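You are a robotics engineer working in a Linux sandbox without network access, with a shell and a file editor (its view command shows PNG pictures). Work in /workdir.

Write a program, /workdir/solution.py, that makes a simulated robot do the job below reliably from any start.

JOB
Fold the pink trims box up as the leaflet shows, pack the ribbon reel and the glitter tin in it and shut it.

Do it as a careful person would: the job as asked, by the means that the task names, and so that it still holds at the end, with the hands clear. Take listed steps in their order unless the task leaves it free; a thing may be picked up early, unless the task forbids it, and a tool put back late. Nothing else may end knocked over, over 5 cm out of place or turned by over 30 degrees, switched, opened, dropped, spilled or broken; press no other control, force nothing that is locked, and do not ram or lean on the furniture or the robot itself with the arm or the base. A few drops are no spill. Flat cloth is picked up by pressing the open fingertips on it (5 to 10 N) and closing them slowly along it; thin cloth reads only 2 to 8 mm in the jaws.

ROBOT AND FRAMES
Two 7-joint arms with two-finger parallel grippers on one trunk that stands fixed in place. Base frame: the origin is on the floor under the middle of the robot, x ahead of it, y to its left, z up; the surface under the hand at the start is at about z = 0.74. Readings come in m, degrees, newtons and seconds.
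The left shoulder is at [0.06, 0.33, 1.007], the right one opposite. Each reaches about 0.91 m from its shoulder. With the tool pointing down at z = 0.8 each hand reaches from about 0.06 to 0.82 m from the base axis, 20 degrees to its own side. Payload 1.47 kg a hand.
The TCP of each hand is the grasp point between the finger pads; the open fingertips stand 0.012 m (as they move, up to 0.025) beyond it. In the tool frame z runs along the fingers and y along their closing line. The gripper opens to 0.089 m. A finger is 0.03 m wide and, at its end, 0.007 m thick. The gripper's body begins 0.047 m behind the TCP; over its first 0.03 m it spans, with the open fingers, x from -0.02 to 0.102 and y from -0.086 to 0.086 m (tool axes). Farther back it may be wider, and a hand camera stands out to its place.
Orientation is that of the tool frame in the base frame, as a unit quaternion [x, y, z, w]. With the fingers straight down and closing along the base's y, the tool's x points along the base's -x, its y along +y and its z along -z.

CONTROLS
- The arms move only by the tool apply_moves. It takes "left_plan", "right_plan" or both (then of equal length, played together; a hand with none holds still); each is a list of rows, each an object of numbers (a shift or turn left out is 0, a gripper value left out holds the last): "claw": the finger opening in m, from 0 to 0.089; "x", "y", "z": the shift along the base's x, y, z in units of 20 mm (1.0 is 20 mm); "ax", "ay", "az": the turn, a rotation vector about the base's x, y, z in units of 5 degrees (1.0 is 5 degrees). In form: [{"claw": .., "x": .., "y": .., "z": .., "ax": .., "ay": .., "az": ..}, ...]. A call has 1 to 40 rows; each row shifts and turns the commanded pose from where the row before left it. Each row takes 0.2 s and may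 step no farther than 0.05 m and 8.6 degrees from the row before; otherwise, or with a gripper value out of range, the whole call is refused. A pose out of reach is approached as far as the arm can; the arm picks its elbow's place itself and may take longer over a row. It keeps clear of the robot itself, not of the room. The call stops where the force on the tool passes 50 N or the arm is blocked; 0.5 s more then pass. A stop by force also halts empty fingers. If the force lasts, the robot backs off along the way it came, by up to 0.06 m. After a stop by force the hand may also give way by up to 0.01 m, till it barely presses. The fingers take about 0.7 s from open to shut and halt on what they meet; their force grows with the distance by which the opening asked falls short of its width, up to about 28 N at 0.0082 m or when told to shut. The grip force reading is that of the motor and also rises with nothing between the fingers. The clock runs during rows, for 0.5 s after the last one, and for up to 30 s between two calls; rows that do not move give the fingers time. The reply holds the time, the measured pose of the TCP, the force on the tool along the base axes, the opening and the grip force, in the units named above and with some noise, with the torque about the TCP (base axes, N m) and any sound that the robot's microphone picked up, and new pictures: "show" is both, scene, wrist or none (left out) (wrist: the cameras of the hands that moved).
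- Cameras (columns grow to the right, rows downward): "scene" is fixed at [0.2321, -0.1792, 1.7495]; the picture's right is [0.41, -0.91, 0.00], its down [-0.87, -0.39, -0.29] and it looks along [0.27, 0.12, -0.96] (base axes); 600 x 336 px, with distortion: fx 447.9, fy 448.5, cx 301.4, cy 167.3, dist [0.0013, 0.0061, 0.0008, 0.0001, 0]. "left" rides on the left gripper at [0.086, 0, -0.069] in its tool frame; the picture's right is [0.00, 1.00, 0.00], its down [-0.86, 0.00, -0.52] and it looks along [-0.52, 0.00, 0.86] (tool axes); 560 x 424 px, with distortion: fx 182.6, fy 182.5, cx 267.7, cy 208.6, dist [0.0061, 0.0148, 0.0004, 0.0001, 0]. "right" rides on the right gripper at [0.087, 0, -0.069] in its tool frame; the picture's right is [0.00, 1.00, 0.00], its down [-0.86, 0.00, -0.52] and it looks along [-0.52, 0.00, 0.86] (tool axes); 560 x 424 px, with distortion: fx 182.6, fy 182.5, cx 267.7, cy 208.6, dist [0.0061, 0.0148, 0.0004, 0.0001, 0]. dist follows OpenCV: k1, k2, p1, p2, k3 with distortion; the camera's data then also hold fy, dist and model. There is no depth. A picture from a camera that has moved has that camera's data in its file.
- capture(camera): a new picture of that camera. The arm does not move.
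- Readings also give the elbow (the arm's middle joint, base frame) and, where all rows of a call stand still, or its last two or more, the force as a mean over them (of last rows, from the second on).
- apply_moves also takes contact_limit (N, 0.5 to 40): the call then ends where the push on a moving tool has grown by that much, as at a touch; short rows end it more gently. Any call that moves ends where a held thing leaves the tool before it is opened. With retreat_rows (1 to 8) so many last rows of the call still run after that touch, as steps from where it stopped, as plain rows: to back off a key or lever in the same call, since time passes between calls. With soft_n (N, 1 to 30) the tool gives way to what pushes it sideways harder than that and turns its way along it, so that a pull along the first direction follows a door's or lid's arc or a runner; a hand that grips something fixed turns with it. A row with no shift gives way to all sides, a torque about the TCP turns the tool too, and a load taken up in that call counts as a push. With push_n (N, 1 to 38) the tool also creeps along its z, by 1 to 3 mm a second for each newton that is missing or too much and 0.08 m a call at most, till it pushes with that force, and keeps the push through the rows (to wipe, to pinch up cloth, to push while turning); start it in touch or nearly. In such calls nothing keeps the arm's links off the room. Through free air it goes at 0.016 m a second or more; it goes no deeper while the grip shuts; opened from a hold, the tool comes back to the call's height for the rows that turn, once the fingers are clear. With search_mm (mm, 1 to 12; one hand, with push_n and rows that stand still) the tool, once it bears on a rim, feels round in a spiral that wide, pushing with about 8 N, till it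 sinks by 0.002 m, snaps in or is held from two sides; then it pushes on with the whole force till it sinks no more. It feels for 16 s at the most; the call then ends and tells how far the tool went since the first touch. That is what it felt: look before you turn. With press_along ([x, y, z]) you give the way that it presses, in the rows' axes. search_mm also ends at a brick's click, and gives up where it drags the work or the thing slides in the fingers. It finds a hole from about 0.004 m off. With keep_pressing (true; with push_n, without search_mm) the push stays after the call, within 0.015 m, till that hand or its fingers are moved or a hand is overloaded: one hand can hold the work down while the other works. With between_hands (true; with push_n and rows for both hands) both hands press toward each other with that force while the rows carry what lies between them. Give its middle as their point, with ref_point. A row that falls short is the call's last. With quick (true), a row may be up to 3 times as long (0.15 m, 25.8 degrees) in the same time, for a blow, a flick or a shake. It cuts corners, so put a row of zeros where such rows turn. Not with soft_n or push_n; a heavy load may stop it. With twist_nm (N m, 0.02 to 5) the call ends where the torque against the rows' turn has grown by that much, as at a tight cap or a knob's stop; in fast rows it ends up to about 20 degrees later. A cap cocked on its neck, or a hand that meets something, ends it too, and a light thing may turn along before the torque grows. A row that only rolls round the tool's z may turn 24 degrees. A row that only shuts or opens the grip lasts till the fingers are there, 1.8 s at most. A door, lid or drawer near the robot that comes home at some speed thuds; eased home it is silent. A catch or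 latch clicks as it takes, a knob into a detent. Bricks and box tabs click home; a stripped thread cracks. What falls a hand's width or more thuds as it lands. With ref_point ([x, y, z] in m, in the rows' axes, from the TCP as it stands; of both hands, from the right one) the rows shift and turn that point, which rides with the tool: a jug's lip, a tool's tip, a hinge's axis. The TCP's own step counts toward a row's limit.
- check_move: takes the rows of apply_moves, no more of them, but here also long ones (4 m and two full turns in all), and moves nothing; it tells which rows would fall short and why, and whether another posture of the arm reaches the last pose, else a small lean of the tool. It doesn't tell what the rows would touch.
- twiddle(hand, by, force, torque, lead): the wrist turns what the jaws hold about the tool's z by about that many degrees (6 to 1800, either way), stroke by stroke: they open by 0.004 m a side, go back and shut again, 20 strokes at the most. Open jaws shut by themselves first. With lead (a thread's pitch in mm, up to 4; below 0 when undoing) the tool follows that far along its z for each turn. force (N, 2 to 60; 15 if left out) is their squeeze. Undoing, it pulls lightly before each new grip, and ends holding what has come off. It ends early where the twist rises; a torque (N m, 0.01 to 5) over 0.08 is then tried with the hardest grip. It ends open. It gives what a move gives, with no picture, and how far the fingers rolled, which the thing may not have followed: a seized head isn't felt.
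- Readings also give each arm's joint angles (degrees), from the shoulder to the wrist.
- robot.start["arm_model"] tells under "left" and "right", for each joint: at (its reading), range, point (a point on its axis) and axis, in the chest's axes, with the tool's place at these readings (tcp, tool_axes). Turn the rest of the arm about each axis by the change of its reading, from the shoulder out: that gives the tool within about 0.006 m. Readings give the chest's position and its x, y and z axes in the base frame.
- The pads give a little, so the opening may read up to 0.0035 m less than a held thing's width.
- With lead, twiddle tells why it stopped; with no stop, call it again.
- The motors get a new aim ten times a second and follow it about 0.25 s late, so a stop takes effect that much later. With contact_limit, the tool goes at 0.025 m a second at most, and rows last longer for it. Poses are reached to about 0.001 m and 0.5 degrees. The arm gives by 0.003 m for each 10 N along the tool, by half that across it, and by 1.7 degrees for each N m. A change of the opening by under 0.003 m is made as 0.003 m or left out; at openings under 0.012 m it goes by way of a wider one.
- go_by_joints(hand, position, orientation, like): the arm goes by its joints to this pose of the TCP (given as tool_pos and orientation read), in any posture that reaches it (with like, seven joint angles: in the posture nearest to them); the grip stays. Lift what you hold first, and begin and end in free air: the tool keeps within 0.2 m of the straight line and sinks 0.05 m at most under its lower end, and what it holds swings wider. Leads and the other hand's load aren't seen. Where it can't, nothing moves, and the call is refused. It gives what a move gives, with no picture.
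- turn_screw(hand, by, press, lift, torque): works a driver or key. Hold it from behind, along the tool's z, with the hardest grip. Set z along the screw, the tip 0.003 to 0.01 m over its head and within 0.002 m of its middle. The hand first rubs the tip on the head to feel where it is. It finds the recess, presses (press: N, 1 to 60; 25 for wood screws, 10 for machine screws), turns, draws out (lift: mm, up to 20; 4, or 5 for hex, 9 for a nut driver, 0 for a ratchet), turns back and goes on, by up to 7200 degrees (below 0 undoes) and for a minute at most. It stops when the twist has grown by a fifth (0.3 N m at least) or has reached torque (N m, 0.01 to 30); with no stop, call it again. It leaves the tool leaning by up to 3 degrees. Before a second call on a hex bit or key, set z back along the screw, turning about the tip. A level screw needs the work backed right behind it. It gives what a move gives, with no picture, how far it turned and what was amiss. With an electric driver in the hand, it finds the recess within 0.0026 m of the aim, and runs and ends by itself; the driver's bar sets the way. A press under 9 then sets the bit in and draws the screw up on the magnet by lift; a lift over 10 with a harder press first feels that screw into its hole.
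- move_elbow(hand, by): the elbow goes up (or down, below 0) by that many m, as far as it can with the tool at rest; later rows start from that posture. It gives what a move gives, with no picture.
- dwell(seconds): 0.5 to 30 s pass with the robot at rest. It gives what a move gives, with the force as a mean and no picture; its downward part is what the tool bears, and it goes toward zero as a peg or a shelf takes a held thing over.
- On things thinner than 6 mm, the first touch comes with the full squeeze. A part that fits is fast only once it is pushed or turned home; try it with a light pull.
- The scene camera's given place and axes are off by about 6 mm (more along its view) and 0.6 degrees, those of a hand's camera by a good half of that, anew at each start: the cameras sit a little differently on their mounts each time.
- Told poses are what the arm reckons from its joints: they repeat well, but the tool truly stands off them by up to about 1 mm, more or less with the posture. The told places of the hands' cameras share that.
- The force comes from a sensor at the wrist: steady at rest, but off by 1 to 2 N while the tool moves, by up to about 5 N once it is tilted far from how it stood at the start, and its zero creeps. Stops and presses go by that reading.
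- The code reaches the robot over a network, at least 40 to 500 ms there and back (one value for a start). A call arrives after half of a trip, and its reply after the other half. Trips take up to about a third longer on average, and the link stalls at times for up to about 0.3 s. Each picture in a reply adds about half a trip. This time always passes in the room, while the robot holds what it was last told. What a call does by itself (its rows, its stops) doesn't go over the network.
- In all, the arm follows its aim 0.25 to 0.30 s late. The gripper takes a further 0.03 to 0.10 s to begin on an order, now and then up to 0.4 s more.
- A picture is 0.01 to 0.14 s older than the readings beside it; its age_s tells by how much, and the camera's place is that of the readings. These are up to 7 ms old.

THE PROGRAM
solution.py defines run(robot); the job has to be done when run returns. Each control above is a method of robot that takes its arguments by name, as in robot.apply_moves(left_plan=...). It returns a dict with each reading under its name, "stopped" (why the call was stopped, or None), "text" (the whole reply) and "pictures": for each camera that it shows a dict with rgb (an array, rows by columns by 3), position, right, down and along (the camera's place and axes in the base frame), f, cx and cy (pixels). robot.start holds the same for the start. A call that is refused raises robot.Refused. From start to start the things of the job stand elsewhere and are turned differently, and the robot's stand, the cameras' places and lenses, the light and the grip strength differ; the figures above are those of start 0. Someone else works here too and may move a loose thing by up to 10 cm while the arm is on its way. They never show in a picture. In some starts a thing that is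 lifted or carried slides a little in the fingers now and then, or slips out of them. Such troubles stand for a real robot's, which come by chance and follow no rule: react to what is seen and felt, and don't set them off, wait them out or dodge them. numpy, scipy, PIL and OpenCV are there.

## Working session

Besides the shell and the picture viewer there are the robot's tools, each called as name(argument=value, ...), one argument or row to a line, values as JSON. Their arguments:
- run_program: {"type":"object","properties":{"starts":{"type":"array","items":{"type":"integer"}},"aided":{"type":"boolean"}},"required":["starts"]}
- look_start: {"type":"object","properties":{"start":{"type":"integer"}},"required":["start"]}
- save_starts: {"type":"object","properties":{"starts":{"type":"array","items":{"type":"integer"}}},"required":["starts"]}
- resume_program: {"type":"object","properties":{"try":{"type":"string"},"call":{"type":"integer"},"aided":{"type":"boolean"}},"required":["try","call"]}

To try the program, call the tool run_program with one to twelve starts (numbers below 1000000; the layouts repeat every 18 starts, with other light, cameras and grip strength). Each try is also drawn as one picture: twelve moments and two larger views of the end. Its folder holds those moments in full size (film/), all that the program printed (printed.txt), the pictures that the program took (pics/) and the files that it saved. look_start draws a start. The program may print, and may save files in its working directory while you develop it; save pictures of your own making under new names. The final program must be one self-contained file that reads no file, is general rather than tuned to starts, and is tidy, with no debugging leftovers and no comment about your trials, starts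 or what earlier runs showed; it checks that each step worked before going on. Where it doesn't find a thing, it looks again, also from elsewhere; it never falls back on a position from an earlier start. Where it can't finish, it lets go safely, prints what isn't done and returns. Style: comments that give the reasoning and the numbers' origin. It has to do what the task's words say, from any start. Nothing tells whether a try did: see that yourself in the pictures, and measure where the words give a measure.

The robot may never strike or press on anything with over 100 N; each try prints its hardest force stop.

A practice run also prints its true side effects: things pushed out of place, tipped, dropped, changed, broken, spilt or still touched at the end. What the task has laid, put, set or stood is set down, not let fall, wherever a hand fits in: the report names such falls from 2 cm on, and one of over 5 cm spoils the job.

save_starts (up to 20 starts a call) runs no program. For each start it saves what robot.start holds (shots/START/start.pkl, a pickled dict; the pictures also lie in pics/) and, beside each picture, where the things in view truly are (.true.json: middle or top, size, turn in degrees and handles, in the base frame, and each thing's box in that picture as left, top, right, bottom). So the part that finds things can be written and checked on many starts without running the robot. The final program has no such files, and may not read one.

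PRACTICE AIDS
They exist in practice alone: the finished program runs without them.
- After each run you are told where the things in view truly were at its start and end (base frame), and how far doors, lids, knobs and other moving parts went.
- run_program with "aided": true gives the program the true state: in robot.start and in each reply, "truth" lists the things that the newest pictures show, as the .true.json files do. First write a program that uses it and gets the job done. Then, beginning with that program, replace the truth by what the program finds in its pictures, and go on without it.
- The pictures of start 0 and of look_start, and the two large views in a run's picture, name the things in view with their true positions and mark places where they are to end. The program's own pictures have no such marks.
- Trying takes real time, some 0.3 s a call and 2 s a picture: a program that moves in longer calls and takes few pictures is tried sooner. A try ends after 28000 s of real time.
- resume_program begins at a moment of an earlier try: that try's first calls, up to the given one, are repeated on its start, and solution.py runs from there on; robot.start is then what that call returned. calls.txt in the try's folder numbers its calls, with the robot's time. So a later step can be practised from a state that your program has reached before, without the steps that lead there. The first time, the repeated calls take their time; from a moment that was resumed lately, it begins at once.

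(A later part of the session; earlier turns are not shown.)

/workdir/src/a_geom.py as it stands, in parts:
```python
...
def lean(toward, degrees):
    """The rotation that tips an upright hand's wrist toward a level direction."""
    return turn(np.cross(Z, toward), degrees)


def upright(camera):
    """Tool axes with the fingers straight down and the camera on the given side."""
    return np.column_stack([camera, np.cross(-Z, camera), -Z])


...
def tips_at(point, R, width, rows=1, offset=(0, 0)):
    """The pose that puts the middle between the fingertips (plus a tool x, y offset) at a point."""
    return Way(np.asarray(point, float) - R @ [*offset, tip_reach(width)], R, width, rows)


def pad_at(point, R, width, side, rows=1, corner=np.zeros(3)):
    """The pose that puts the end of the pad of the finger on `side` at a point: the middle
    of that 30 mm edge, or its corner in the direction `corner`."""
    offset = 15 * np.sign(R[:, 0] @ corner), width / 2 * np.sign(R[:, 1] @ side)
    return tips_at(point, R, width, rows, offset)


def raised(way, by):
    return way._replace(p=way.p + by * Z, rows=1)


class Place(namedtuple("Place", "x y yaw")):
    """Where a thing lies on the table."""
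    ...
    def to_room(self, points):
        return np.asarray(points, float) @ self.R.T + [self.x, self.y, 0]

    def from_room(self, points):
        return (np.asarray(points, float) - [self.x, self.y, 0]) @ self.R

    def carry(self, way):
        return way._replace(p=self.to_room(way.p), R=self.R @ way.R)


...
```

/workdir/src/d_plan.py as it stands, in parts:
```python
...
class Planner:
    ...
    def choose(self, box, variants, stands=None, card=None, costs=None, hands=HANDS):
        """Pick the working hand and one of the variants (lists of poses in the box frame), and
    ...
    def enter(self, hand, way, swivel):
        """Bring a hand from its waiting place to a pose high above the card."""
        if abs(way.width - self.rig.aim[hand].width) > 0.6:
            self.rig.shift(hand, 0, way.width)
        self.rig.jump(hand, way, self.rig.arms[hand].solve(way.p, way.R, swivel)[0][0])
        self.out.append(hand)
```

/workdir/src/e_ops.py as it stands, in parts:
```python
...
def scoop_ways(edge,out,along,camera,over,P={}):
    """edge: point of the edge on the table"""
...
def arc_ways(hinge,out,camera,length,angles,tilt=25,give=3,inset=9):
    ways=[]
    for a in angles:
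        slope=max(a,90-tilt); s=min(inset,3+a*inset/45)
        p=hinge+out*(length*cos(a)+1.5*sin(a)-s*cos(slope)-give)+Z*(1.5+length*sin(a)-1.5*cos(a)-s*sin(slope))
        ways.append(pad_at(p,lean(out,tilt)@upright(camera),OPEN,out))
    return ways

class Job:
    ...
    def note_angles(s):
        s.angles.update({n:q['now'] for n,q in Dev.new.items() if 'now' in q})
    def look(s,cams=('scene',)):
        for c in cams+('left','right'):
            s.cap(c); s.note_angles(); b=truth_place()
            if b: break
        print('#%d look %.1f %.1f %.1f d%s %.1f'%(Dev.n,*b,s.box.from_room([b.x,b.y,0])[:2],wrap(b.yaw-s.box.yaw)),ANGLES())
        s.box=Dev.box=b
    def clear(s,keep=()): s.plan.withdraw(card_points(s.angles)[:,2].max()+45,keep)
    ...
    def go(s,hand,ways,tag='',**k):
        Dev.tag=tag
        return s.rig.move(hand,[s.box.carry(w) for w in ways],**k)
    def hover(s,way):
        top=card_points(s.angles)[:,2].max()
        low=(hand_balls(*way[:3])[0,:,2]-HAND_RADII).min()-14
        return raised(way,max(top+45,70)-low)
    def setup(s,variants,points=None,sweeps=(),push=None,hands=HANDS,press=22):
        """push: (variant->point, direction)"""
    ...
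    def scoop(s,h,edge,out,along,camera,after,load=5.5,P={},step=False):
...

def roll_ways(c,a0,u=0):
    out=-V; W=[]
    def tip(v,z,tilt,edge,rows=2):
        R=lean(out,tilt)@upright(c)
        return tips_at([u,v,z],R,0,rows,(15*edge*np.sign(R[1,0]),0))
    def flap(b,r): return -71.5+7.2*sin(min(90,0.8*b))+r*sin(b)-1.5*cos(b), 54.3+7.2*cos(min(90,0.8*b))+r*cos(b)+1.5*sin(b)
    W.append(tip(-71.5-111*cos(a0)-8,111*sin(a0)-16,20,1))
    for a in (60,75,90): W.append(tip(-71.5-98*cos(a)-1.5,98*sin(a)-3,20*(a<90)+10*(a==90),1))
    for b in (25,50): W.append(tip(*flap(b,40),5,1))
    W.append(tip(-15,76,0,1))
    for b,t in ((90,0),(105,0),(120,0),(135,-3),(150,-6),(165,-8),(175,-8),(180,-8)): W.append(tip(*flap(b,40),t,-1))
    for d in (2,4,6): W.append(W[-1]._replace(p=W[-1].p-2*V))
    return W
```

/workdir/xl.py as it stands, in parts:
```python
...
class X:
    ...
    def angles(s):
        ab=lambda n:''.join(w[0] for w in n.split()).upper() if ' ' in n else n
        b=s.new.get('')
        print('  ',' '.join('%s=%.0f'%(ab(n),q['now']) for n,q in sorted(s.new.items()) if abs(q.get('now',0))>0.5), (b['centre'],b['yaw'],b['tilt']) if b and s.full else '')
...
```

```bash
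cd /workdir
python3 - <<'E'
s=open('src/e_ops.py').read()
a=s.index('def roll_ways')
s=s[:a]+'''    def tray(s,goal):
        V_=[[tips_at([0,-68,22],upright(c),40),tips_at([0,-68,22],upright(c),9,3)._replace(width=0)] for c in (U,-U)]
        ends=[[Way(s.box.from_room(goal.to_room(w.p)),s.box.R.T@goal.R@w.R,w.width) for w in v] for v in V_]
        p=s.plan.choose(s.box,[[s.hover(v[0])]+v+e for v,e in zip(V_,ends)])
        h=p.worker; v=V_[p.variant]; print('tray',h,p.score)
        s.clear(); s.plan.enter(h,s.box.carry(s.hover(v[0])),p.swivel); s.look()
        s.go(h,[v[0],v[1],v[1]],'pinch'); s.box=Dev.box=goal
        s.go(h,[raised(v[1],0.5)],'drag',step=15,swing=2)
        s.go(h,[v[0]._replace(rows=3),s.hover(v[0])]); s.look()
    def lidpanel(s,name,peak=170,load=6.5,step=False):
        out=PANELS[name].out; V_=[]; D=[]; t0=np.cross(Z,out)
        if name=='lid flap': L=44.2; hinges=[FLAP_HINGE*V]; pts=[(u,v,3) for u in (-25,0,25) for v in (150,175)]
        else: L=45; hinges=[WING_HINGE*out+208*V]; pts=[(u*out[0],v,3) for u in (-55,-25) for v in (160,190,220)]
        for hinge,t,c in product(hinges,(t0,-t0),(t0,-t0)):
            edge=hinge+L*out
            near,ld,under=scoop_ways(edge,out,t,c,5)
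            V_.append(near[1:]+under[:2]+arc_ways(hinge,out,c,L,[50,90,130])+crease_ways(hinge,out,c,L,peak)[-1:]); D.append((hinge,edge,t,c))
        h,i=s.setup(V_,pts,[{name:a} for a in (90,130,170)],([d[1] for d in D],-out),press=25)
        hinge,edge,t,c=D[i]
        s.scoop(h,edge,out,t,c,arc_ways(hinge,out,c,L,[18,26,34,42,50]),load=load,step=step)
        s.go(h,arc_ways(hinge,out,c,L,np.linspace(60,125,7)),'fold',show='wrist')
        s.note_angles()
        if peak>130:
            for w in [[shut_at(hinge,out,c,L,125,20,w_) for w_ in np.linspace(80,0,9)]]+[crease_ways(hinge,out,c,L,peak)]: s.go(h,w,show='wrist')
            s.go(h,[shut_at(hinge,out,c,L,a,10,0) for a in (130,100,70)]+[raised(shut_at(hinge,out,c,L,60,10,0),60)])
        else:
            back=arc_ways(hinge,out,c,L,[110,90,70,50]); s.go(h,back+[raised(back[-1],60)])
        s.look()
        return s.angles.get(name,0)>50

def shut_at(hinge,out,c,L,a,tilt,w,rows=1):
    r=L-9
    return pad_at(hinge+out*(r*cos(a)+1.5*sin(a))+Z*(1.5+r*sin(a)-1.5*cos(a)),lean(out,tilt)@upright(c),w,out,rows)
def crease_ways(hinge,out,c,L,peak):
    return [shut_at(hinge,out,c,L,a,t,0,2) for a,t in zip(np.linspace(135,peak+4,4),(15,10,5,5))]

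'''+s[a:]
open('src/e_ops.py','w').write(s)
E
cat > solution.py <<'E'
import sys,os; sys.path.insert(0,'/workdir/src')
from e_ops import *
def run(robot):
    j=Job(robot,194,out=('right','left'),angles={'left front ear':90,'right front ear':90}); j.tray(Place(450,-90,180))
    if not j.lidpanel('left lid wing'): return
    if not j.lidpanel('right lid wing'): return
    j.lidpanel('lid flap',load=8)
E
```

```text
(no output)
```

resume_program(
  try="044_start0",
  call=194,
  aided=true,
)

```text
start 0: the program crashed; ended at 387 s after 12 calls; force stops 0; side effects: none; picture: runs/045_start0/film.png
truly, at the start (base frame, m): pink trims box middle [0.537, -0.191, 0.741], turned 168.0 degrees; ribbon reel middle [0.443, 0.145, 0.755], turned -130.0 degrees; pink trims box inside top [0.536, -0.193, 0.743], turned 168.0 degrees; glitter tin middle [0.512, 0.087, 0.754], turned -130.0 degrees; pink trims box left lid wing middle [0.6, -0.404, 0.741], turned to 0.0 degrees (shut 90.0, open 0.0); pink trims box lid middle [0.496, -0.378, 0.741], turned to 0.0 degrees (shut 90.0, open 0.0); pink trims box back wall middle [0.516, -0.287, 0.741], turned to -0.0 degrees (shut 90.0, open 0.0); pink trims box left back ear middle [0.631, -0.312, 0.741], turned to 0.0 degrees (shut 90.0, open 0.0); pink trims box lid flap middle [0.477, -0.465, 0.741], turned to 0.0 degrees (shut 90.0, open 0.0); pink trims box right lid wing middle [0.391, -0.359, 0.741], turned to 0.0 degrees (shut 90.0, open 0.0); pink trims box left side middle [0.652, -0.217, 0.741], turned to -0.0 degrees (shut 90.0, open 0.0); ribbon board middle [0.477, 0.116, 0.743], turned -130.0 degrees; pink trims box right back ear middle [0.4, -0.262, 0.741], turned to 0.0 degrees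 (shut 90.0, open 0.0); pink trims box right side middle [0.421, -0.166, 0.741], turned to -0.0 degrees (shut 90.0, open 0.0); trims box leaflet middle [0.807, -0.179, 0.873], turned -92.0 degrees; pink trims box right front ear middle [0.442, -0.071, 0.741], turned to -0.0 degrees (shut 90.0, open 0.0)
truly, at the end (base frame, m): pink trims box middle [0.451, -0.091, 0.741], turned -180.0 degrees; ribbon reel middle [0.443, 0.145, 0.755], turned -130.0 degrees; pink trims box inside top [0.451, -0.093, 0.743], turned -180.0 degrees; glitter tin middle [0.512, 0.087, 0.754], turned -130.0 degrees; pink trims box right lid wing middle [0.345, -0.286, 0.742], turned to 1.4 degrees (shut 90.0, open 0.0); pink trims box lid flap middle [0.452, -0.371, 0.741], turned to -0.0 degrees (shut 90.0, open 0.0); pink trims box lid middle [0.451, -0.283, 0.742], turned to -0.0 degrees (shut 90.0, open 0.0); pink trims box right back ear middle [0.388, -0.161, 0.769], turned to 87.2 degrees (shut 90.0, open 0.0); ribbon board middle [0.477, 0.116, 0.743], turned -130.0 degrees; pink trims box back wall middle [0.451, -0.19, 0.742], turned to 0.0 degrees (shut 90.0, open 0.0); pink trims box left lid wing middle [0.558, -0.285, 0.742], turned to 0.0 degrees (shut 90.0, open 0.0); pink trims box left back ear middle [0.514, -0.162, 0.769], turned to 84.8 degrees (shut 90.0, open 0.0); pink trims box right side middle [0.359, -0.092, 0.768], turned to 88.8 degrees (shut 90.0, open 0.0); pink trims box right front ear middle [0.388, -0.023, 0.769], turned to 89.6 degrees (shut 90.0, open 0.0); pink trims box wall top middle [0.451, -0.023, 0.795], turned to 80.9 degrees (shut 90.0, open 0.0); pink trims box front wall middle [0.451, -0.02, 0.768], turned to 89.5 degrees (shut 90.0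, open 0.0)
truly, parts that move: pink trims box left lid wing turns from 90 (shut) to 0 (open) degrees: 0 at the start, 0 to 0 on the way, 0 at the end; pink trims box lid turns from 90 (shut) to 0 (open) degrees: 0 at the start, 0 to 0.3 on the way, -0 at the end; pink trims box back wall turns from 90 (shut) to 0 (open) degrees: -0 at the start, -0.2 to 1.2 on the way, 0 at the end; pink trims box left back ear turns from 90 (shut) to 0 (open) degrees: 0 at the start, 0 to 84.8 on the way, 84.8 at the end; pink trims box lid flap turns from 90 (shut) to 0 (open) degrees: 0 at the start, 0 to 0 on the way, -0 at the end; pink trims box right lid wing turns from 90 (shut) to 0 (open) degrees: 0 at the start, 0 to 1.4 on the way, 1.4 at the end; pink trims box left side turns from 90 (shut) to 0 (open) degrees: -0 at the start, -0 to 88.8 on the way, 88.8 at the end; pink trims box right back ear turns from 90 (shut) to 0 (open) degrees: 0 at the start, 0 to 87.3 on the way, 87.2 at the end
tray left 35.0
#199 look 453.7 -211.3 -179.5 d[0. 0.] 0.0 FW=90 IW=99 LBE=85 LS=89 RBE=87 RLW=1 RS=89 WT=80
#200 pinch l tip[  0.3 -68.3  21.7] e[ 0.3 -0.3 -0.3] F[-0.2  0.3 -0.5] w10
#201 drag l tip[ -0.3 -68.   22.3] e[-0.3  0.1 -0.1] F[-0.5  0.6 -1. ] w10
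#203 look 450.8 -91.3 -179.8 d[-0.8  1.3] 0.2 FW=90 IW=98 LBE=85 LS=89 RBE=87 RLW=1 RS=89 WT=81
plan right var 0 sw 0 0 score 31 stand [ 44.6 209.5   8.7] z[-53.   0. -85.] x[ 42.  87. -26.]
Traceback (most recent call last):
  File "solution.py", line 5, in run
    if not j.lidpanel('left lid wing'): return
           ~~~~~~~~~~^^^^^^^^^^^^^^^^^
  File "/workdir/src/e_ops.py", line 217, in lidpanel
    h,i=s.setup(V_,pts,[{name:a} for a in (90,130,170)],([d[1] for d in D],-out),press=25)
        ~~~~~~~^^^^^^^^^^^^^^^^^^^^^^^^^^^^^^^^^^^^^^^^^^^^^^^^^^^^^^^^^^^^^^^^^^^^^^^^^^^
  File "/workdir/src/e_ops.py", line 95, in setup
    s.plan.enter(h,s.box.carry(s.hover(p.stand)),p.stand_swivel)
    ~~~~~~~~~~~~^^^^^^^^^^^^^^^^^^^^^^^^^^^^^^^^^^^^^^^^^^^^^^^^
  File "/workdir/src/d_plan.py", line 121, in enter
    self.rig.jump(hand, way, self.rig.arms[hand].solve(way.p, way.R, swivel)[0][0])
    ~~~~~~~~~~~~~^^^^^^^^^^^^^^^^^^^^^^^^^^^^^^^^^^^^^^^^^^^^^^^^^^^^^^^^^^^^^^^^^^
  File "/workdir/src/c_rig.py", line 71, in jump
    self.reading = self.robot.go_by_joints(
                   ~~~~~~~~~~~~~~~~~~~~~~~^
Refused: it found no way there; nothing moved
```

```bash
cd /workdir; ls; wc -l src/*.py solution.py; cat solution.py
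```

```text
__pycache__
mont.py
ops.py
pics
runs
shots
solution.py
src
start0
tmp
vis.py
xl.py
  178 src/a_geom.py
  101 src/b_arm.py
  106 src/c_rig.py
  122 src/d_plan.py
  248 src/e_ops.py
    7 solution.py
  762 total
import sys,os; sys.path.insert(0,'/workdir/src')
from e_ops import *
def run(robot):
    j=Job(robot,194,out=('right','left'),angles={'left front ear':90,'right front ear':90}); j.tray(Place(450,-90,180))
    if not j.lidpanel('left lid wing'): return
    if not j.lidpanel('right lid wing'): return
    j.lidpanel('lid flap',load=8)
```

```bash
cd /workdir; cat src/a_geom.py src/b_arm.py
```

```text
from collections import namedtuple
from itertools import product

import cv2
import numpy as np
from scipy.spatial.transform import Rotation

# Lengths are in mm and angles in degrees; metres appear only where the robot is addressed.
# Two frames are used, both with z = 0 on the table: the room (the robot's base axes) and
# the box (origin in the middle of its base, U along the front wall, V toward the lid).
U, V, Z = np.eye(3)
TABLE = 740.0
HANDS = ("left", "right")
OPEN = 89.0


class GiveUp(Exception):
    """A step that cannot be completed; the text says which."""


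def other(hand):
    return HANDS[hand == "left"]


def unit(vector):
    return np.asarray(vector, float) / np.linalg.norm(vector)


def sin(degrees):
    return np.sin(np.radians(degrees))


def cos(degrees):
    return np.cos(np.radians(degrees))


def wrap(degrees):
    return (degrees + 180) % 360 - 180


def heading(degrees):
    return np.array([cos(degrees), sin(degrees), 0.0])


def turn(axis, degrees):
    return Rotation.from_rotvec(unit(axis) * degrees, degrees=True).as_matrix()


def lean(toward, degrees):
    """The rotation that tips an upright hand's wrist toward a level direction."""
    return turn(np.cross(Z, toward), degrees)


def upright(camera):
    """Tool axes with the fingers straight down and the camera on the given side."""
    return np.column_stack([camera, np.cross(-Z, camera), -Z])


def tip_reach(width):
    """How far the fingertips stand beyond the TCP: they swing on a 55 mm crank."""
    return -29.9 + 55 * np.sqrt(1 - ((width - 18) / 110) ** 2)


# A pose of a hand: TCP, tool axes, opening, and the least number of rows to take to it.
Way = namedtuple("Way", "p R width rows", defaults=[1])


def tips_at(point, R, width, rows=1, offset=(0, 0)):
    """The pose that puts the middle between the fingertips (plus a tool x, y offset) at a point."""
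    return Way(np.asarray(point, float) - R @ [*offset, tip_reach(width)], R, width, rows)


def pad_at(point, R, width, side, rows=1, corner=np.zeros(3)):
    """The pose that puts the end of the pad of the finger on `side` at a point: the middle
    of that 30 mm edge, or its corner in the direction `corner`."""
    offset = 15 * np.sign(R[:, 0] @ corner), width / 2 * np.sign(R[:, 1] @ side)
    return tips_at(point, R, width, rows, offset)


def raised(way, by):
    return way._replace(p=way.p + by * Z, rows=1)


class Place(namedtuple("Place", "x y yaw")):
    """Where a thing lies on the table."""

    @property
    def R(self):
        c, s = cos(self.yaw), sin(self.yaw)
        return np.array([[c, -s, 0], [s, c, 0], [0, 0, 1]])

    def to_room(self, points):
        return np.asarray(points, float) @ self.R.T + [self.x, self.y, 0]

    def from_room(self, points):
        return (np.asarray(points, float) - [self.x, self.y, 0]) @ self.R

    def carry(self, way):
        return way._replace(p=self.to_room(way.p), R=self.R @ way.R)


# ---------------------------------------------------------------------------------------
# The blank, as measured on its pictures. The card is 3 mm thick and folds about its middle.

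CARD = 3.0
SIDE_HINGE, SIDE_EDGE = 91.5, 145.0
EAR_HINGE = 68.0
WALL_HINGE, WALL_HEIGHT = 71.5, 53.0
FRONT_EDGE = 183.0
WING_HINGE, WING_EDGE = 87.0, 132.0
FLAP_HINGE, FLAP_EDGE = 257.8, 302.0

# A panel hangs on its parent by a crease through `hinge`; `out` points away from the crease.
Panel = namedtuple("Panel", "parent hinge out outline")


def mirrored(half):
    return half + [(-u, v) for u, v in half[::-1]]


def make_panels():
    panels = {
        "base": Panel(None, (0, 0), V, mirrored([(91.5, -71.5), (91.5, 71.5)])),
        "front wall": Panel("base", (0, -71.5), -V, mirrored([(93, -124.3), (93, -71.5)])),
        "wall top": Panel("front wall", (0, -124.3), -V, mirrored([(93, -131.5), (93, -124.3)])),
        "inner wall": Panel("wall top", (0, -131.5), -V, mirrored(
            [(35, -183), (35, -186), (66, -186), (66, -183), (88, -183), (88, -131.5)])),
        "back wall": Panel("base", (0, 71.5), V, mirrored([(92, 71.5), (92, 124.8)])),
        "lid": Panel("back wall", (0, 124.8), V, mirrored([(87, 124.8), (87, 257.8)])),
        "lid flap": Panel("lid", (0, 257.8), V, mirrored([(81, 257.8), (71, 302)])),
    }
    ear = [(94.5, 68), (144, 68), (144, 110), (135, 129), (94.5, 129)]
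    wing = [(87, 130), (110, 142), (125, 160), (132, 180), (132, 235), (87, 252)]
    for s, name in ((1, "right"), (-1, "left")):
        panels[name + " side"] = Panel("base", (s * 91.5, 0), s * U, [
            (s * 91.5, -68), (s * 145, -68), (s * 145, 68), (s * 91.5, 68)])
        panels[name + " lid wing"] = Panel("lid", (s * 87, 0), s * U, [(s * u, v) for u, v in wing])
        for e, end in ((1, "back"), (-1, "front")):
            panels[f"{name} {end} ear"] = Panel(
                name + " side", (0, e * 68), e * V, [(s * u, e * v) for u, v in ear])
    return panels


PANELS = make_panels()


def named(sign):
    return "right" if sign > 0 else "left"


def fold(angles):
    """For each panel, the rotation and shift that take it from the flat blank to its place."""
    frames = {}
    for name, panel in PANELS.items():
        R, shift = frames.get(panel.parent, (np.eye(3), np.zeros(3)))
        angle = angles.get(name, 0)
        if angle:
            hinge = np.array([*panel.hinge, CARD / 2])
            bend = turn(np.cross(panel.out, Z), angle)
            R, shift = R @ bend, R @ (hinge - bend @ hinge) + shift
        frames[name] = R, shift
    return frames


def along_outline(outline, spacing):
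    """Points at most `spacing` apart round a closed outline."""
    corners = np.array(outline, float)
    return np.vstack([np.linspace(a, b, int(np.linalg.norm(b - a) / spacing) + 1, endpoint=False)
                      for a, b in zip(corners, np.roll(corners, -1, 0))])


def card_points(angles, spacing=15):
    """Points on the rims of all panels, in the box frame."""
    points = []
    for name, (R, shift) in fold(angles).items():
        rim = along_outline(PANELS[name].outline, spacing)
        points.append(np.column_stack([rim, np.full(len(rim), CARD / 2)]) @ R.T + shift)
    return np.vstack(points)
from a_geom import *

# ---------------------------------------------------------------------------------------
# The arms. The robot keeps clear of itself only by stopping short, and not of the room at
# all, so postures are chosen beforehand on a model made of balls.

HAND_RADII = np.array([14, 14, 20, 20, 22, 16, 38, 42, 42, 45, 48])
ARM_RADII = np.concatenate([HAND_RADII, [55, 45, 42, 42, 50, 70, 60]])


def hand_balls(p, R, width):
    """Centres of the balls that cover a hand (fingers, knuckles, camera, bracket, body and
    wrist) for any number of poses."""
    p, R, width = np.reshape(p, (-1, 3)), np.reshape(R, (-1, 3, 3)), np.ravel(width)
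    local = np.zeros((len(p), len(HAND_RADII), 3))
    local[:, :2, 1] = np.outer(width / 2 + 6, [1, -1])
    local[:, :2, 2] = tip_reach(width)[:, None] - 28
    local[:, 2:4, 1] = np.outer(25 + 0.46 * width, [1, -1])
    local[:, 2:4, 2] = -58
    local[:, 4:] = [(86, 0, -69), (55, 0, -100), (0, 0, -80), (0, 0, -115), (0, 0, -155),
                    (0, 0, -200), (0, 0, -247)]
    return p[:, None] + local @ R.transpose(0, 2, 1)


def stack(ways):
    return tuple(np.array([way[i] for way in ways], float) for i in range(3))


class Arm:
    def __init__(self, start, hand):
        model = start["arm_model"][hand]
        axes = np.array(start["chest axes"])
        origin = np.array(start["chest position"]) * 1000 - TABLE * Z
        self.zero = np.array(model["at"], float)
        self.limits = np.array(model["range"], float)
        self.points = np.array(model["point"]) * 1000 @ axes + origin
        self.axes = np.array([unit(axis) for axis in model["axis"]]) @ axes
        self.tcp = np.array(model["tcp"]) * 1000 @ axes + origin
        self.tool = Rotation.from_matrix((np.array(model["tool_axes"]) @ axes).T).as_matrix()
        self.skew = np.array([np.cross(np.eye(3), axis) for axis in self.axes])
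        # The two arms are alike but count their odd joints in opposite senses.
        self.sense = np.sign(self.axes[0, 2])

    def forward(self, joints):
        """TCP, tool axes, joint points and joint axes for rows of joint angles."""
        change = np.reshape(joints, (-1, 7)) - self.zero
        R, shift = np.tile(np.eye(3), (len(change), 1, 1)), np.zeros((len(change), 3))
        points, axes = np.zeros((2, len(change), 7, 3))
        for i, skew in enumerate(self.skew):
            points[:, i], axes[:, i] = R @ self.points[i] + shift, R @ self.axes[i]
            angle = change[:, i, None, None]
            R = R @ (np.eye(3) + sin(angle) * skew + (1 - cos(angle)) * (skew @ skew))
            shift = points[:, i] - R @ self.points[i]
        return R @ self.tcp + shift, R @ self.tool, points, axes

    def solve(self, p, R, swivel):
        """Joint angles for poses, with the elbow swung `swivel` degrees out of the upright
        plane, and the ease of each posture: the degrees it has to spare (below 0: not reached)."""
        p, R = np.reshape(p, (-1, 3)), np.reshape(R, (-1, 3, 3))
        out = p - 200 * R[:, :, 2] - self.points[0]
        joints = np.tile([0.0, 20, 0, 100, 0, 60, 0], (len(p), 1))
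        joints[:, 2] = swivel
        joints[:, 0] = self.sense * np.degrees(np.arctan2(out[:, 1], out[:, 0])) - joints[:, 2]
        free = [0, 1, 3, 4, 5]
        for _ in range(22):
            tcp, tool, points, axes = self.forward(joints)
            miss = np.hstack([p - tcp, 300 * (R[:, :, 2] - tool[:, :, 2])])
            slope = np.concatenate([np.cross(axes, tcp[:, None] - points),
                                    300 * np.cross(axes, tool[:, None, :, 2])], 2)[:, free]
            step = np.linalg.solve(slope @ slope.transpose(0, 2, 1) + 100 * np.eye(5),
                                   slope @ miss[..., None])[..., 0]
            joints[:, free] += np.degrees(step / np.maximum(1, np.abs(step).max(1) / 0.4)[:, None])
        # The last joint only rolls the tool, so it follows from the rest.
        _, tool, _, axes = self.forward(joints)
        have, want = tool[:, :, 0], R[:, :, 0]
        joints[:, 6] += np.degrees(np.arctan2((np.cross(have, want) * axes[:, 6]).sum(1),
                                              (have * want).sum(1)))
        joints = wrap(joints)
        spare = np.minimum(joints - self.limits[:, 0], self.limits[:, 1] - joints).min(1)
        # The elbow is straight at 23 degrees. The wrist is straight at 0, where the arm's own
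        # solver swings it about unforeseeably.
        ease = np.minimum.reduce([spare + 10, joints[:, 3] - 25, 1.5 * (joints[:, 5] - 5)])
        return joints, np.where((np.abs(miss).max(1) < 1.5) & (spare > 0), ease, -100.0)

    def balls(self, joints, width):
        tcp, tool, points, axes = self.forward(joints)
        wrist, elbow = points[:, 5], points[:, 3]
        side, back = -self.sense * axes[:, 5], -self.sense * axes[:, 4]
        links = [wrist, wrist + 70 * side, wrist + 75 * side + 80 * back,
                 wrist + 40 * side + 160 * back, wrist + 240 * back, elbow, (elbow + points[:, 1]) / 2]
        return np.concatenate([hand_balls(tcp, tool, np.broadcast_to(width, len(tcp))),
                               np.stack(links, 1)], 1)


def gaps(balls, radii, points, sizes=0):
    """For each set of balls, the least gap to any of the given points (or balls of `sizes`)."""
    points = np.reshape(points, (-1, 3))
    flat = balls.reshape(-1, 3)
    squares = (flat ** 2).sum(1)[:, None] + (points ** 2).sum(1) - 2 * flat @ points.T
    nearest = (np.sqrt(np.maximum(squares, 0)) - sizes).min(1)
    return (nearest.reshape(balls.shape[:2]) - radii).min(1)
```

```bash
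cd /workdir; cat src/c_rig.py src/d_plan.py
```

```text
from b_arm import *

# ---------------------------------------------------------------------------------------
# Moving the hands.

ROW_KEYS = ("x", "y", "z", "ax", "ay", "az")
SHIFT_UNIT, TURN_UNIT = 20.0, 5.0
DOWN = [0.0, 0.0, -1.0]


class Rig:
    """The robot in room coordinates, with a record of the poses last asked of it."""

    def __init__(self, robot):
        self.robot = robot
        self.reading = robot.start
        self.arms = {hand: Arm(START(robot), hand) for hand in HANDS}
        self.aim = {hand: self.pose(hand) for hand in HANDS}

    def pose(self, hand):
        p = np.array(self.reading[hand + "_tool_pos"]) * 1000 - TABLE * Z
        R = Rotation.from_quat(self.reading[hand + "_orientation"]).as_matrix()
        return Way(p, R, float(np.clip(self.reading[hand + "_width"] * 1000, 0, OPEN)))

    def force(self, hand):
        return np.array(self.reading[hand + "_wrist_force"])

    def joints(self, hand):
        return np.array(self.reading[hand + "_joint angles"])

    def balls(self, hand):
        return self.arms[hand].balls(self.joints(hand), self.pose(hand).width)[0]

    def rows(self, hand, ways, step, swing):
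        """Rows through the poses. The robot keeps two decimals of each number, so the rows
        are rounded here and what is lost is carried on to the next one."""
        p, R, width = self.aim[hand][:3]
        rows = []
        for way in ways:
            p0, R0 = p, R
            spin = Rotation.from_matrix(way.R @ R0.T).as_rotvec(degrees=True)
            count = int(max(way.rows, np.ceil(np.linalg.norm(way.p - p0) / step),
                            np.ceil(np.linalg.norm(spin) / swing)))
            for part in np.arange(1, count + 1) / count:
                goal = Rotation.from_rotvec(spin * part, degrees=True) * Rotation.from_matrix(R0 @ R.T)
                shift = np.round((p0 + (way.p - p0) * part - p) / SHIFT_UNIT, 2)
                twist = np.round(goal.as_rotvec(degrees=True) / TURN_UNIT, 2)
                p = p + shift * SHIFT_UNIT
                R = Rotation.from_rotvec(twist * TURN_UNIT, degrees=True).as_matrix() @ R
                rows.append(dict(zip(ROW_KEYS, map(float, [*shift, *twist]))))
                if abs(way.width - width) > 0.6:
                    rows[-1]["claw"] = round(float(np.clip(way.width, 0, OPEN)) / 1000, 4)
            width = way.width
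        return rows, Way(p, R, width)

    def move(self, hand, ways, step=35, swing=8, **options):
        """Take a hand through poses; tells whether it got to the last without being stopped."""
        rows, end = self.rows(hand, ways, step, swing)
        for first in range(0, len(rows), 40):
            self.reading = self.robot.apply_moves(**{hand + "_plan": rows[first:first + 40]}, **options)
            LOG(self, hand, end, options)
            if self.reading["stopped"]:
                self.aim[hand] = self.pose(hand)
                return False
        # A hand that presses finds its own depth.
        self.aim[hand] = self.pose(hand)._replace(width=end.width) if "push_n" in options else end
        return True

    def jump(self, hand, way, joints):
        """Go to a pose by the joints, in the given posture."""
        self.reading = self.robot.go_by_joints(
            hand=hand, position=[float(v) for v in (way.p + TABLE * Z) / 1000],
            orientation=[float(v) for v in Rotation.from_matrix(way.R).as_quat()],
            like=[float(v) for v in joints])
        self.aim[hand] = way._replace(width=self.aim[hand].width)
        LOG(self, hand, way, {'like': joints})

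    def shift(self, hand, by, width=None, rows=1, **options):
        aim = self.aim[hand]
        return self.move(hand, [Way(aim.p + by, aim.R, aim.width if width is None else width, rows)], **options)

#DEV
import pickle
def START(robot):
    return robot.start if 'arm_model' in robot.start else pickle.load(open('/workdir/shots/0/start.pkl','rb'))
class Dev:
    n=0; box=Place(0,0,0); loud=False; truth={}; new={}; tag=''
np.set_printoptions(precision=1,suppress=True,linewidth=200)
def NOTE(r):
    Dev.new={q['name'].replace('pink trims box','').strip():q for q in (r.get('truth') or [])}
    Dev.truth.update(Dev.new)
def ANGLES():
    ab=lambda n:''.join(w[0] for w in n.split()).upper() if ' ' in n else n
    b=Dev.new.get('')
    return ' '.join('%s=%.0f'%(ab(n),q['now']) for n,q in sorted(Dev.new.items()) if abs(q.get('now',0))>0.9)+(' tilt%d'%b['tilt'] if b and b['tilt'] else '')
def LOG(rig,hand,end,options):
    Dev.n+=1; r=rig.reading
    ex=[l for l in r['text'].split('\n') if not l.startswith(('time','left_','right_','chest','left joints allow','right joints allow'))]
    if 'show' in options: NOTE(r)
    if not(ex or Dev.loud or 'show' in options or Dev.tag): return
    w=rig.pose(hand); B=Dev.box
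    o='#%d %s %s tip%s e%s F%s w%.0f'%(Dev.n,Dev.tag,hand[0],B.from_room(w.p+w.R[:,2]*tip_reach(w.width)),(w.p-end.p)@B.R,rig.force(hand)@B.R,w.width)
    if 'like' in options: o+=' like %s got %s'%(np.round(options['like']),rig.joints(hand).round())
    if 'show' in options: o+=' '+ANGLES()
    if ex: o+=' :: '+' '.join(ex).replace('the force on the tool changed by as much as was asked; the commanded pose now lies on the row\'s line, as far along as the tool got','TOUCH')[:200]
    print(o); Dev.tag=''
from c_rig import *

# ---------------------------------------------------------------------------------------
# Choosing hands and postures, and getting there.

SWIVELS = (0, -35, 35, -65, 65)
# Where each hand waits: on its own side, above everything but the leaflet.
PARKS = {"left": (330, 290, 230), "right": (330, -400, 230)}
GOOD = 35.0  # so many degrees or mm to spare are as good as any more

Plan = namedtuple("Plan", "worker variant swivel stand stand_swivel score")


def holding_poses(points, leans=(0, 20, 32, 44)):
    """Poses of a shut hand whose fingertips rest on the given points, leaning every way."""
    poses = []
    for point, tilt, camera in product(points, leans, range(0, 360, 30)):
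        for toward in range(0, 360, 30) if tilt else [0]:
            R = lean(heading(toward), tilt) @ upright(heading(camera))
            # The two shut fingertips make a face of 30 by 10 mm, which touches with its lowest corner.
            low = R @ [-15 * np.sign(R[2, 0].round(3)), -5 * np.sign(R[2, 1].round(3)), 0]
            poses.append(tips_at(np.array(point) - low, R, 0))
    return poses


class Planner:
    def __init__(self, rig, room):
        self.rig, self.room = rig, room
        self.out = list(HANDS)
        self.parks = {}
        for hand in HANDS:
            way = tips_at(PARKS[hand], upright(U), OPEN)
            self.parks[hand] = way, rig.arms[hand].solve(way.p, way.R, 0)[0][0]

    def clearance(self, balls, card=None):
        """For each set of balls, the room that it leaves to the leaflet, the table and the card.
        The fingers are meant to touch the last two and are left out there."""
        radii = ARM_RADII[:balls.shape[1]]
        room = np.minimum(self.room.leaflet_gaps(balls, radii), (balls[:, 2:, 2] - radii[2:]).min(1))
        return room if card is None or not len(card) else np.minimum(room, gaps(balls, radii, card))

    def postures(self, hand, ways):
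        """For each elbow swivel: the worst ease along the poses, and the balls of the arm."""
        arm, (p, R, width) = self.rig.arms[hand], stack(ways)
        for swivel in SWIVELS:
            joints, ease = arm.solve(p, R, swivel)
            # Neighbouring poses must not lie on the two sides of a joint's dead zone.
            if np.abs(np.diff(joints, axis=0)).max(initial=0) < 120:
                entry = np.linspace(self.parks[hand][1], joints[0], 8)[2:-1]
                yield swivel, ease.min(), arm.balls(np.vstack([entry, joints]), np.pad(width, (5, 0), "edge"))

    def choose(self, box, variants, stands=None, card=None, costs=None, hands=HANDS):
        """Pick the working hand and one of the variants (lists of poses in the box frame), and
        for the other hand one of the holding poses, so that both have the most to spare.
        `card` holds points of raised panels for the holding hand to avoid; `costs(variant)`
        gives a handicap for each holding pose."""
        best = Plan(None, None, 0, None, 0, -np.inf)
        for worker in hands:
            options = []
            for index, ways in enumerate(variants):
                for swivel, ease, balls in self.postures(worker, [box.carry(way) for way in ways]):
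                    spare = min(GOOD, ease, 2 * self.clearance(balls).min() + 15)
                    options.append((spare - 0.08 * abs(swivel), spare, index, swivel, balls))
            options.sort(key=lambda option: -option[0])
            if stands is None:
                for score, _, index, swivel, _ in options[:1]:
                    if score > best.score:
                        best = Plan(worker, index, swivel, None, 0, score)
                continue
            holds = None
            for score, spare, index, swivel, balls in options[:8]:
                if score <= max(best.score, -20):
                    break
                holds = holds or self.holds(other(worker), box, stands, card)
                which, swivels, hold_spare, hold_balls, handicap = holds
                if not len(which):
                    break
                apart = gaps(hold_balls, ARM_RADII, balls, np.tile(ARM_RADII, len(balls)))
                scores = (np.minimum(np.minimum(hold_spare, spare), 1.5 * apart) - 0.08 * abs(swivel)
                          - handicap - (costs(index)[which] if costs else 0))
                top = scores.argmax()
                if scores[top] > best.score:
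                    best = Plan(worker, index, swivel, stands[which[top]], swivels[top], scores[top])
        return best

    def holds(self, hand, box, stands, card):
        """The holding poses that a hand can take, with their postures."""
        p, R, width = stack(stands)
        p, R = box.to_room(p), box.R @ R
        room = 2 * self.clearance(hand_balls(p, R, width), None if card is None else box.to_room(card)) + 15
        free = np.flatnonzero(room > 15)
        which, swivels = np.tile(free, 3), np.repeat(SWIVELS[:3], len(free))
        joints, ease = self.rig.arms[hand].solve(p[which], R[which], swivels)
        fit = ease > 5
        which, swivels = which[fit], swivels[fit]
        balls = self.rig.arms[hand].balls(joints[fit], width[which])
        spare = np.minimum.reduce([ease[fit], room[which], 2 * self.clearance(balls) + 15])
        tilt = np.degrees(np.arccos(np.clip(-R[which, 2, 2], -1, 1)))
        return which, swivels, spare, balls, 0.08 * np.abs(swivels) + 0.12 * tilt

    # -- travelling

    def rise(self, hand, height):
        """Lift a hand straight up until its fingertips are at least so high."""
        pose = self.rig.pose(hand)
        lowest = (hand_balls(*pose[:3])[0, :, 2] - HAND_RADII).min() - 14
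        if lowest < height - 10:
            self.rig.shift(hand, (height - lowest) * Z)

    def withdraw(self, height, keep=()):
        """Send the hands back to their waiting places, the last to come going first."""
        for hand in [hand for hand in self.out[::-1] if hand not in keep]:
            self.rise(hand, height)
            self.rig.jump(hand, self.parks[hand][0], self.parks[hand][1])
            self.out.remove(hand)

    def enter(self, hand, way, swivel):
        """Bring a hand from its waiting place to a pose high above the card."""
        if abs(way.width - self.rig.aim[hand].width) > 0.6:
            self.rig.shift(hand, 0, way.width)
        self.rig.jump(hand, way, self.rig.arms[hand].solve(way.p, way.R, swivel)[0][0])
        self.out.append(hand)
```

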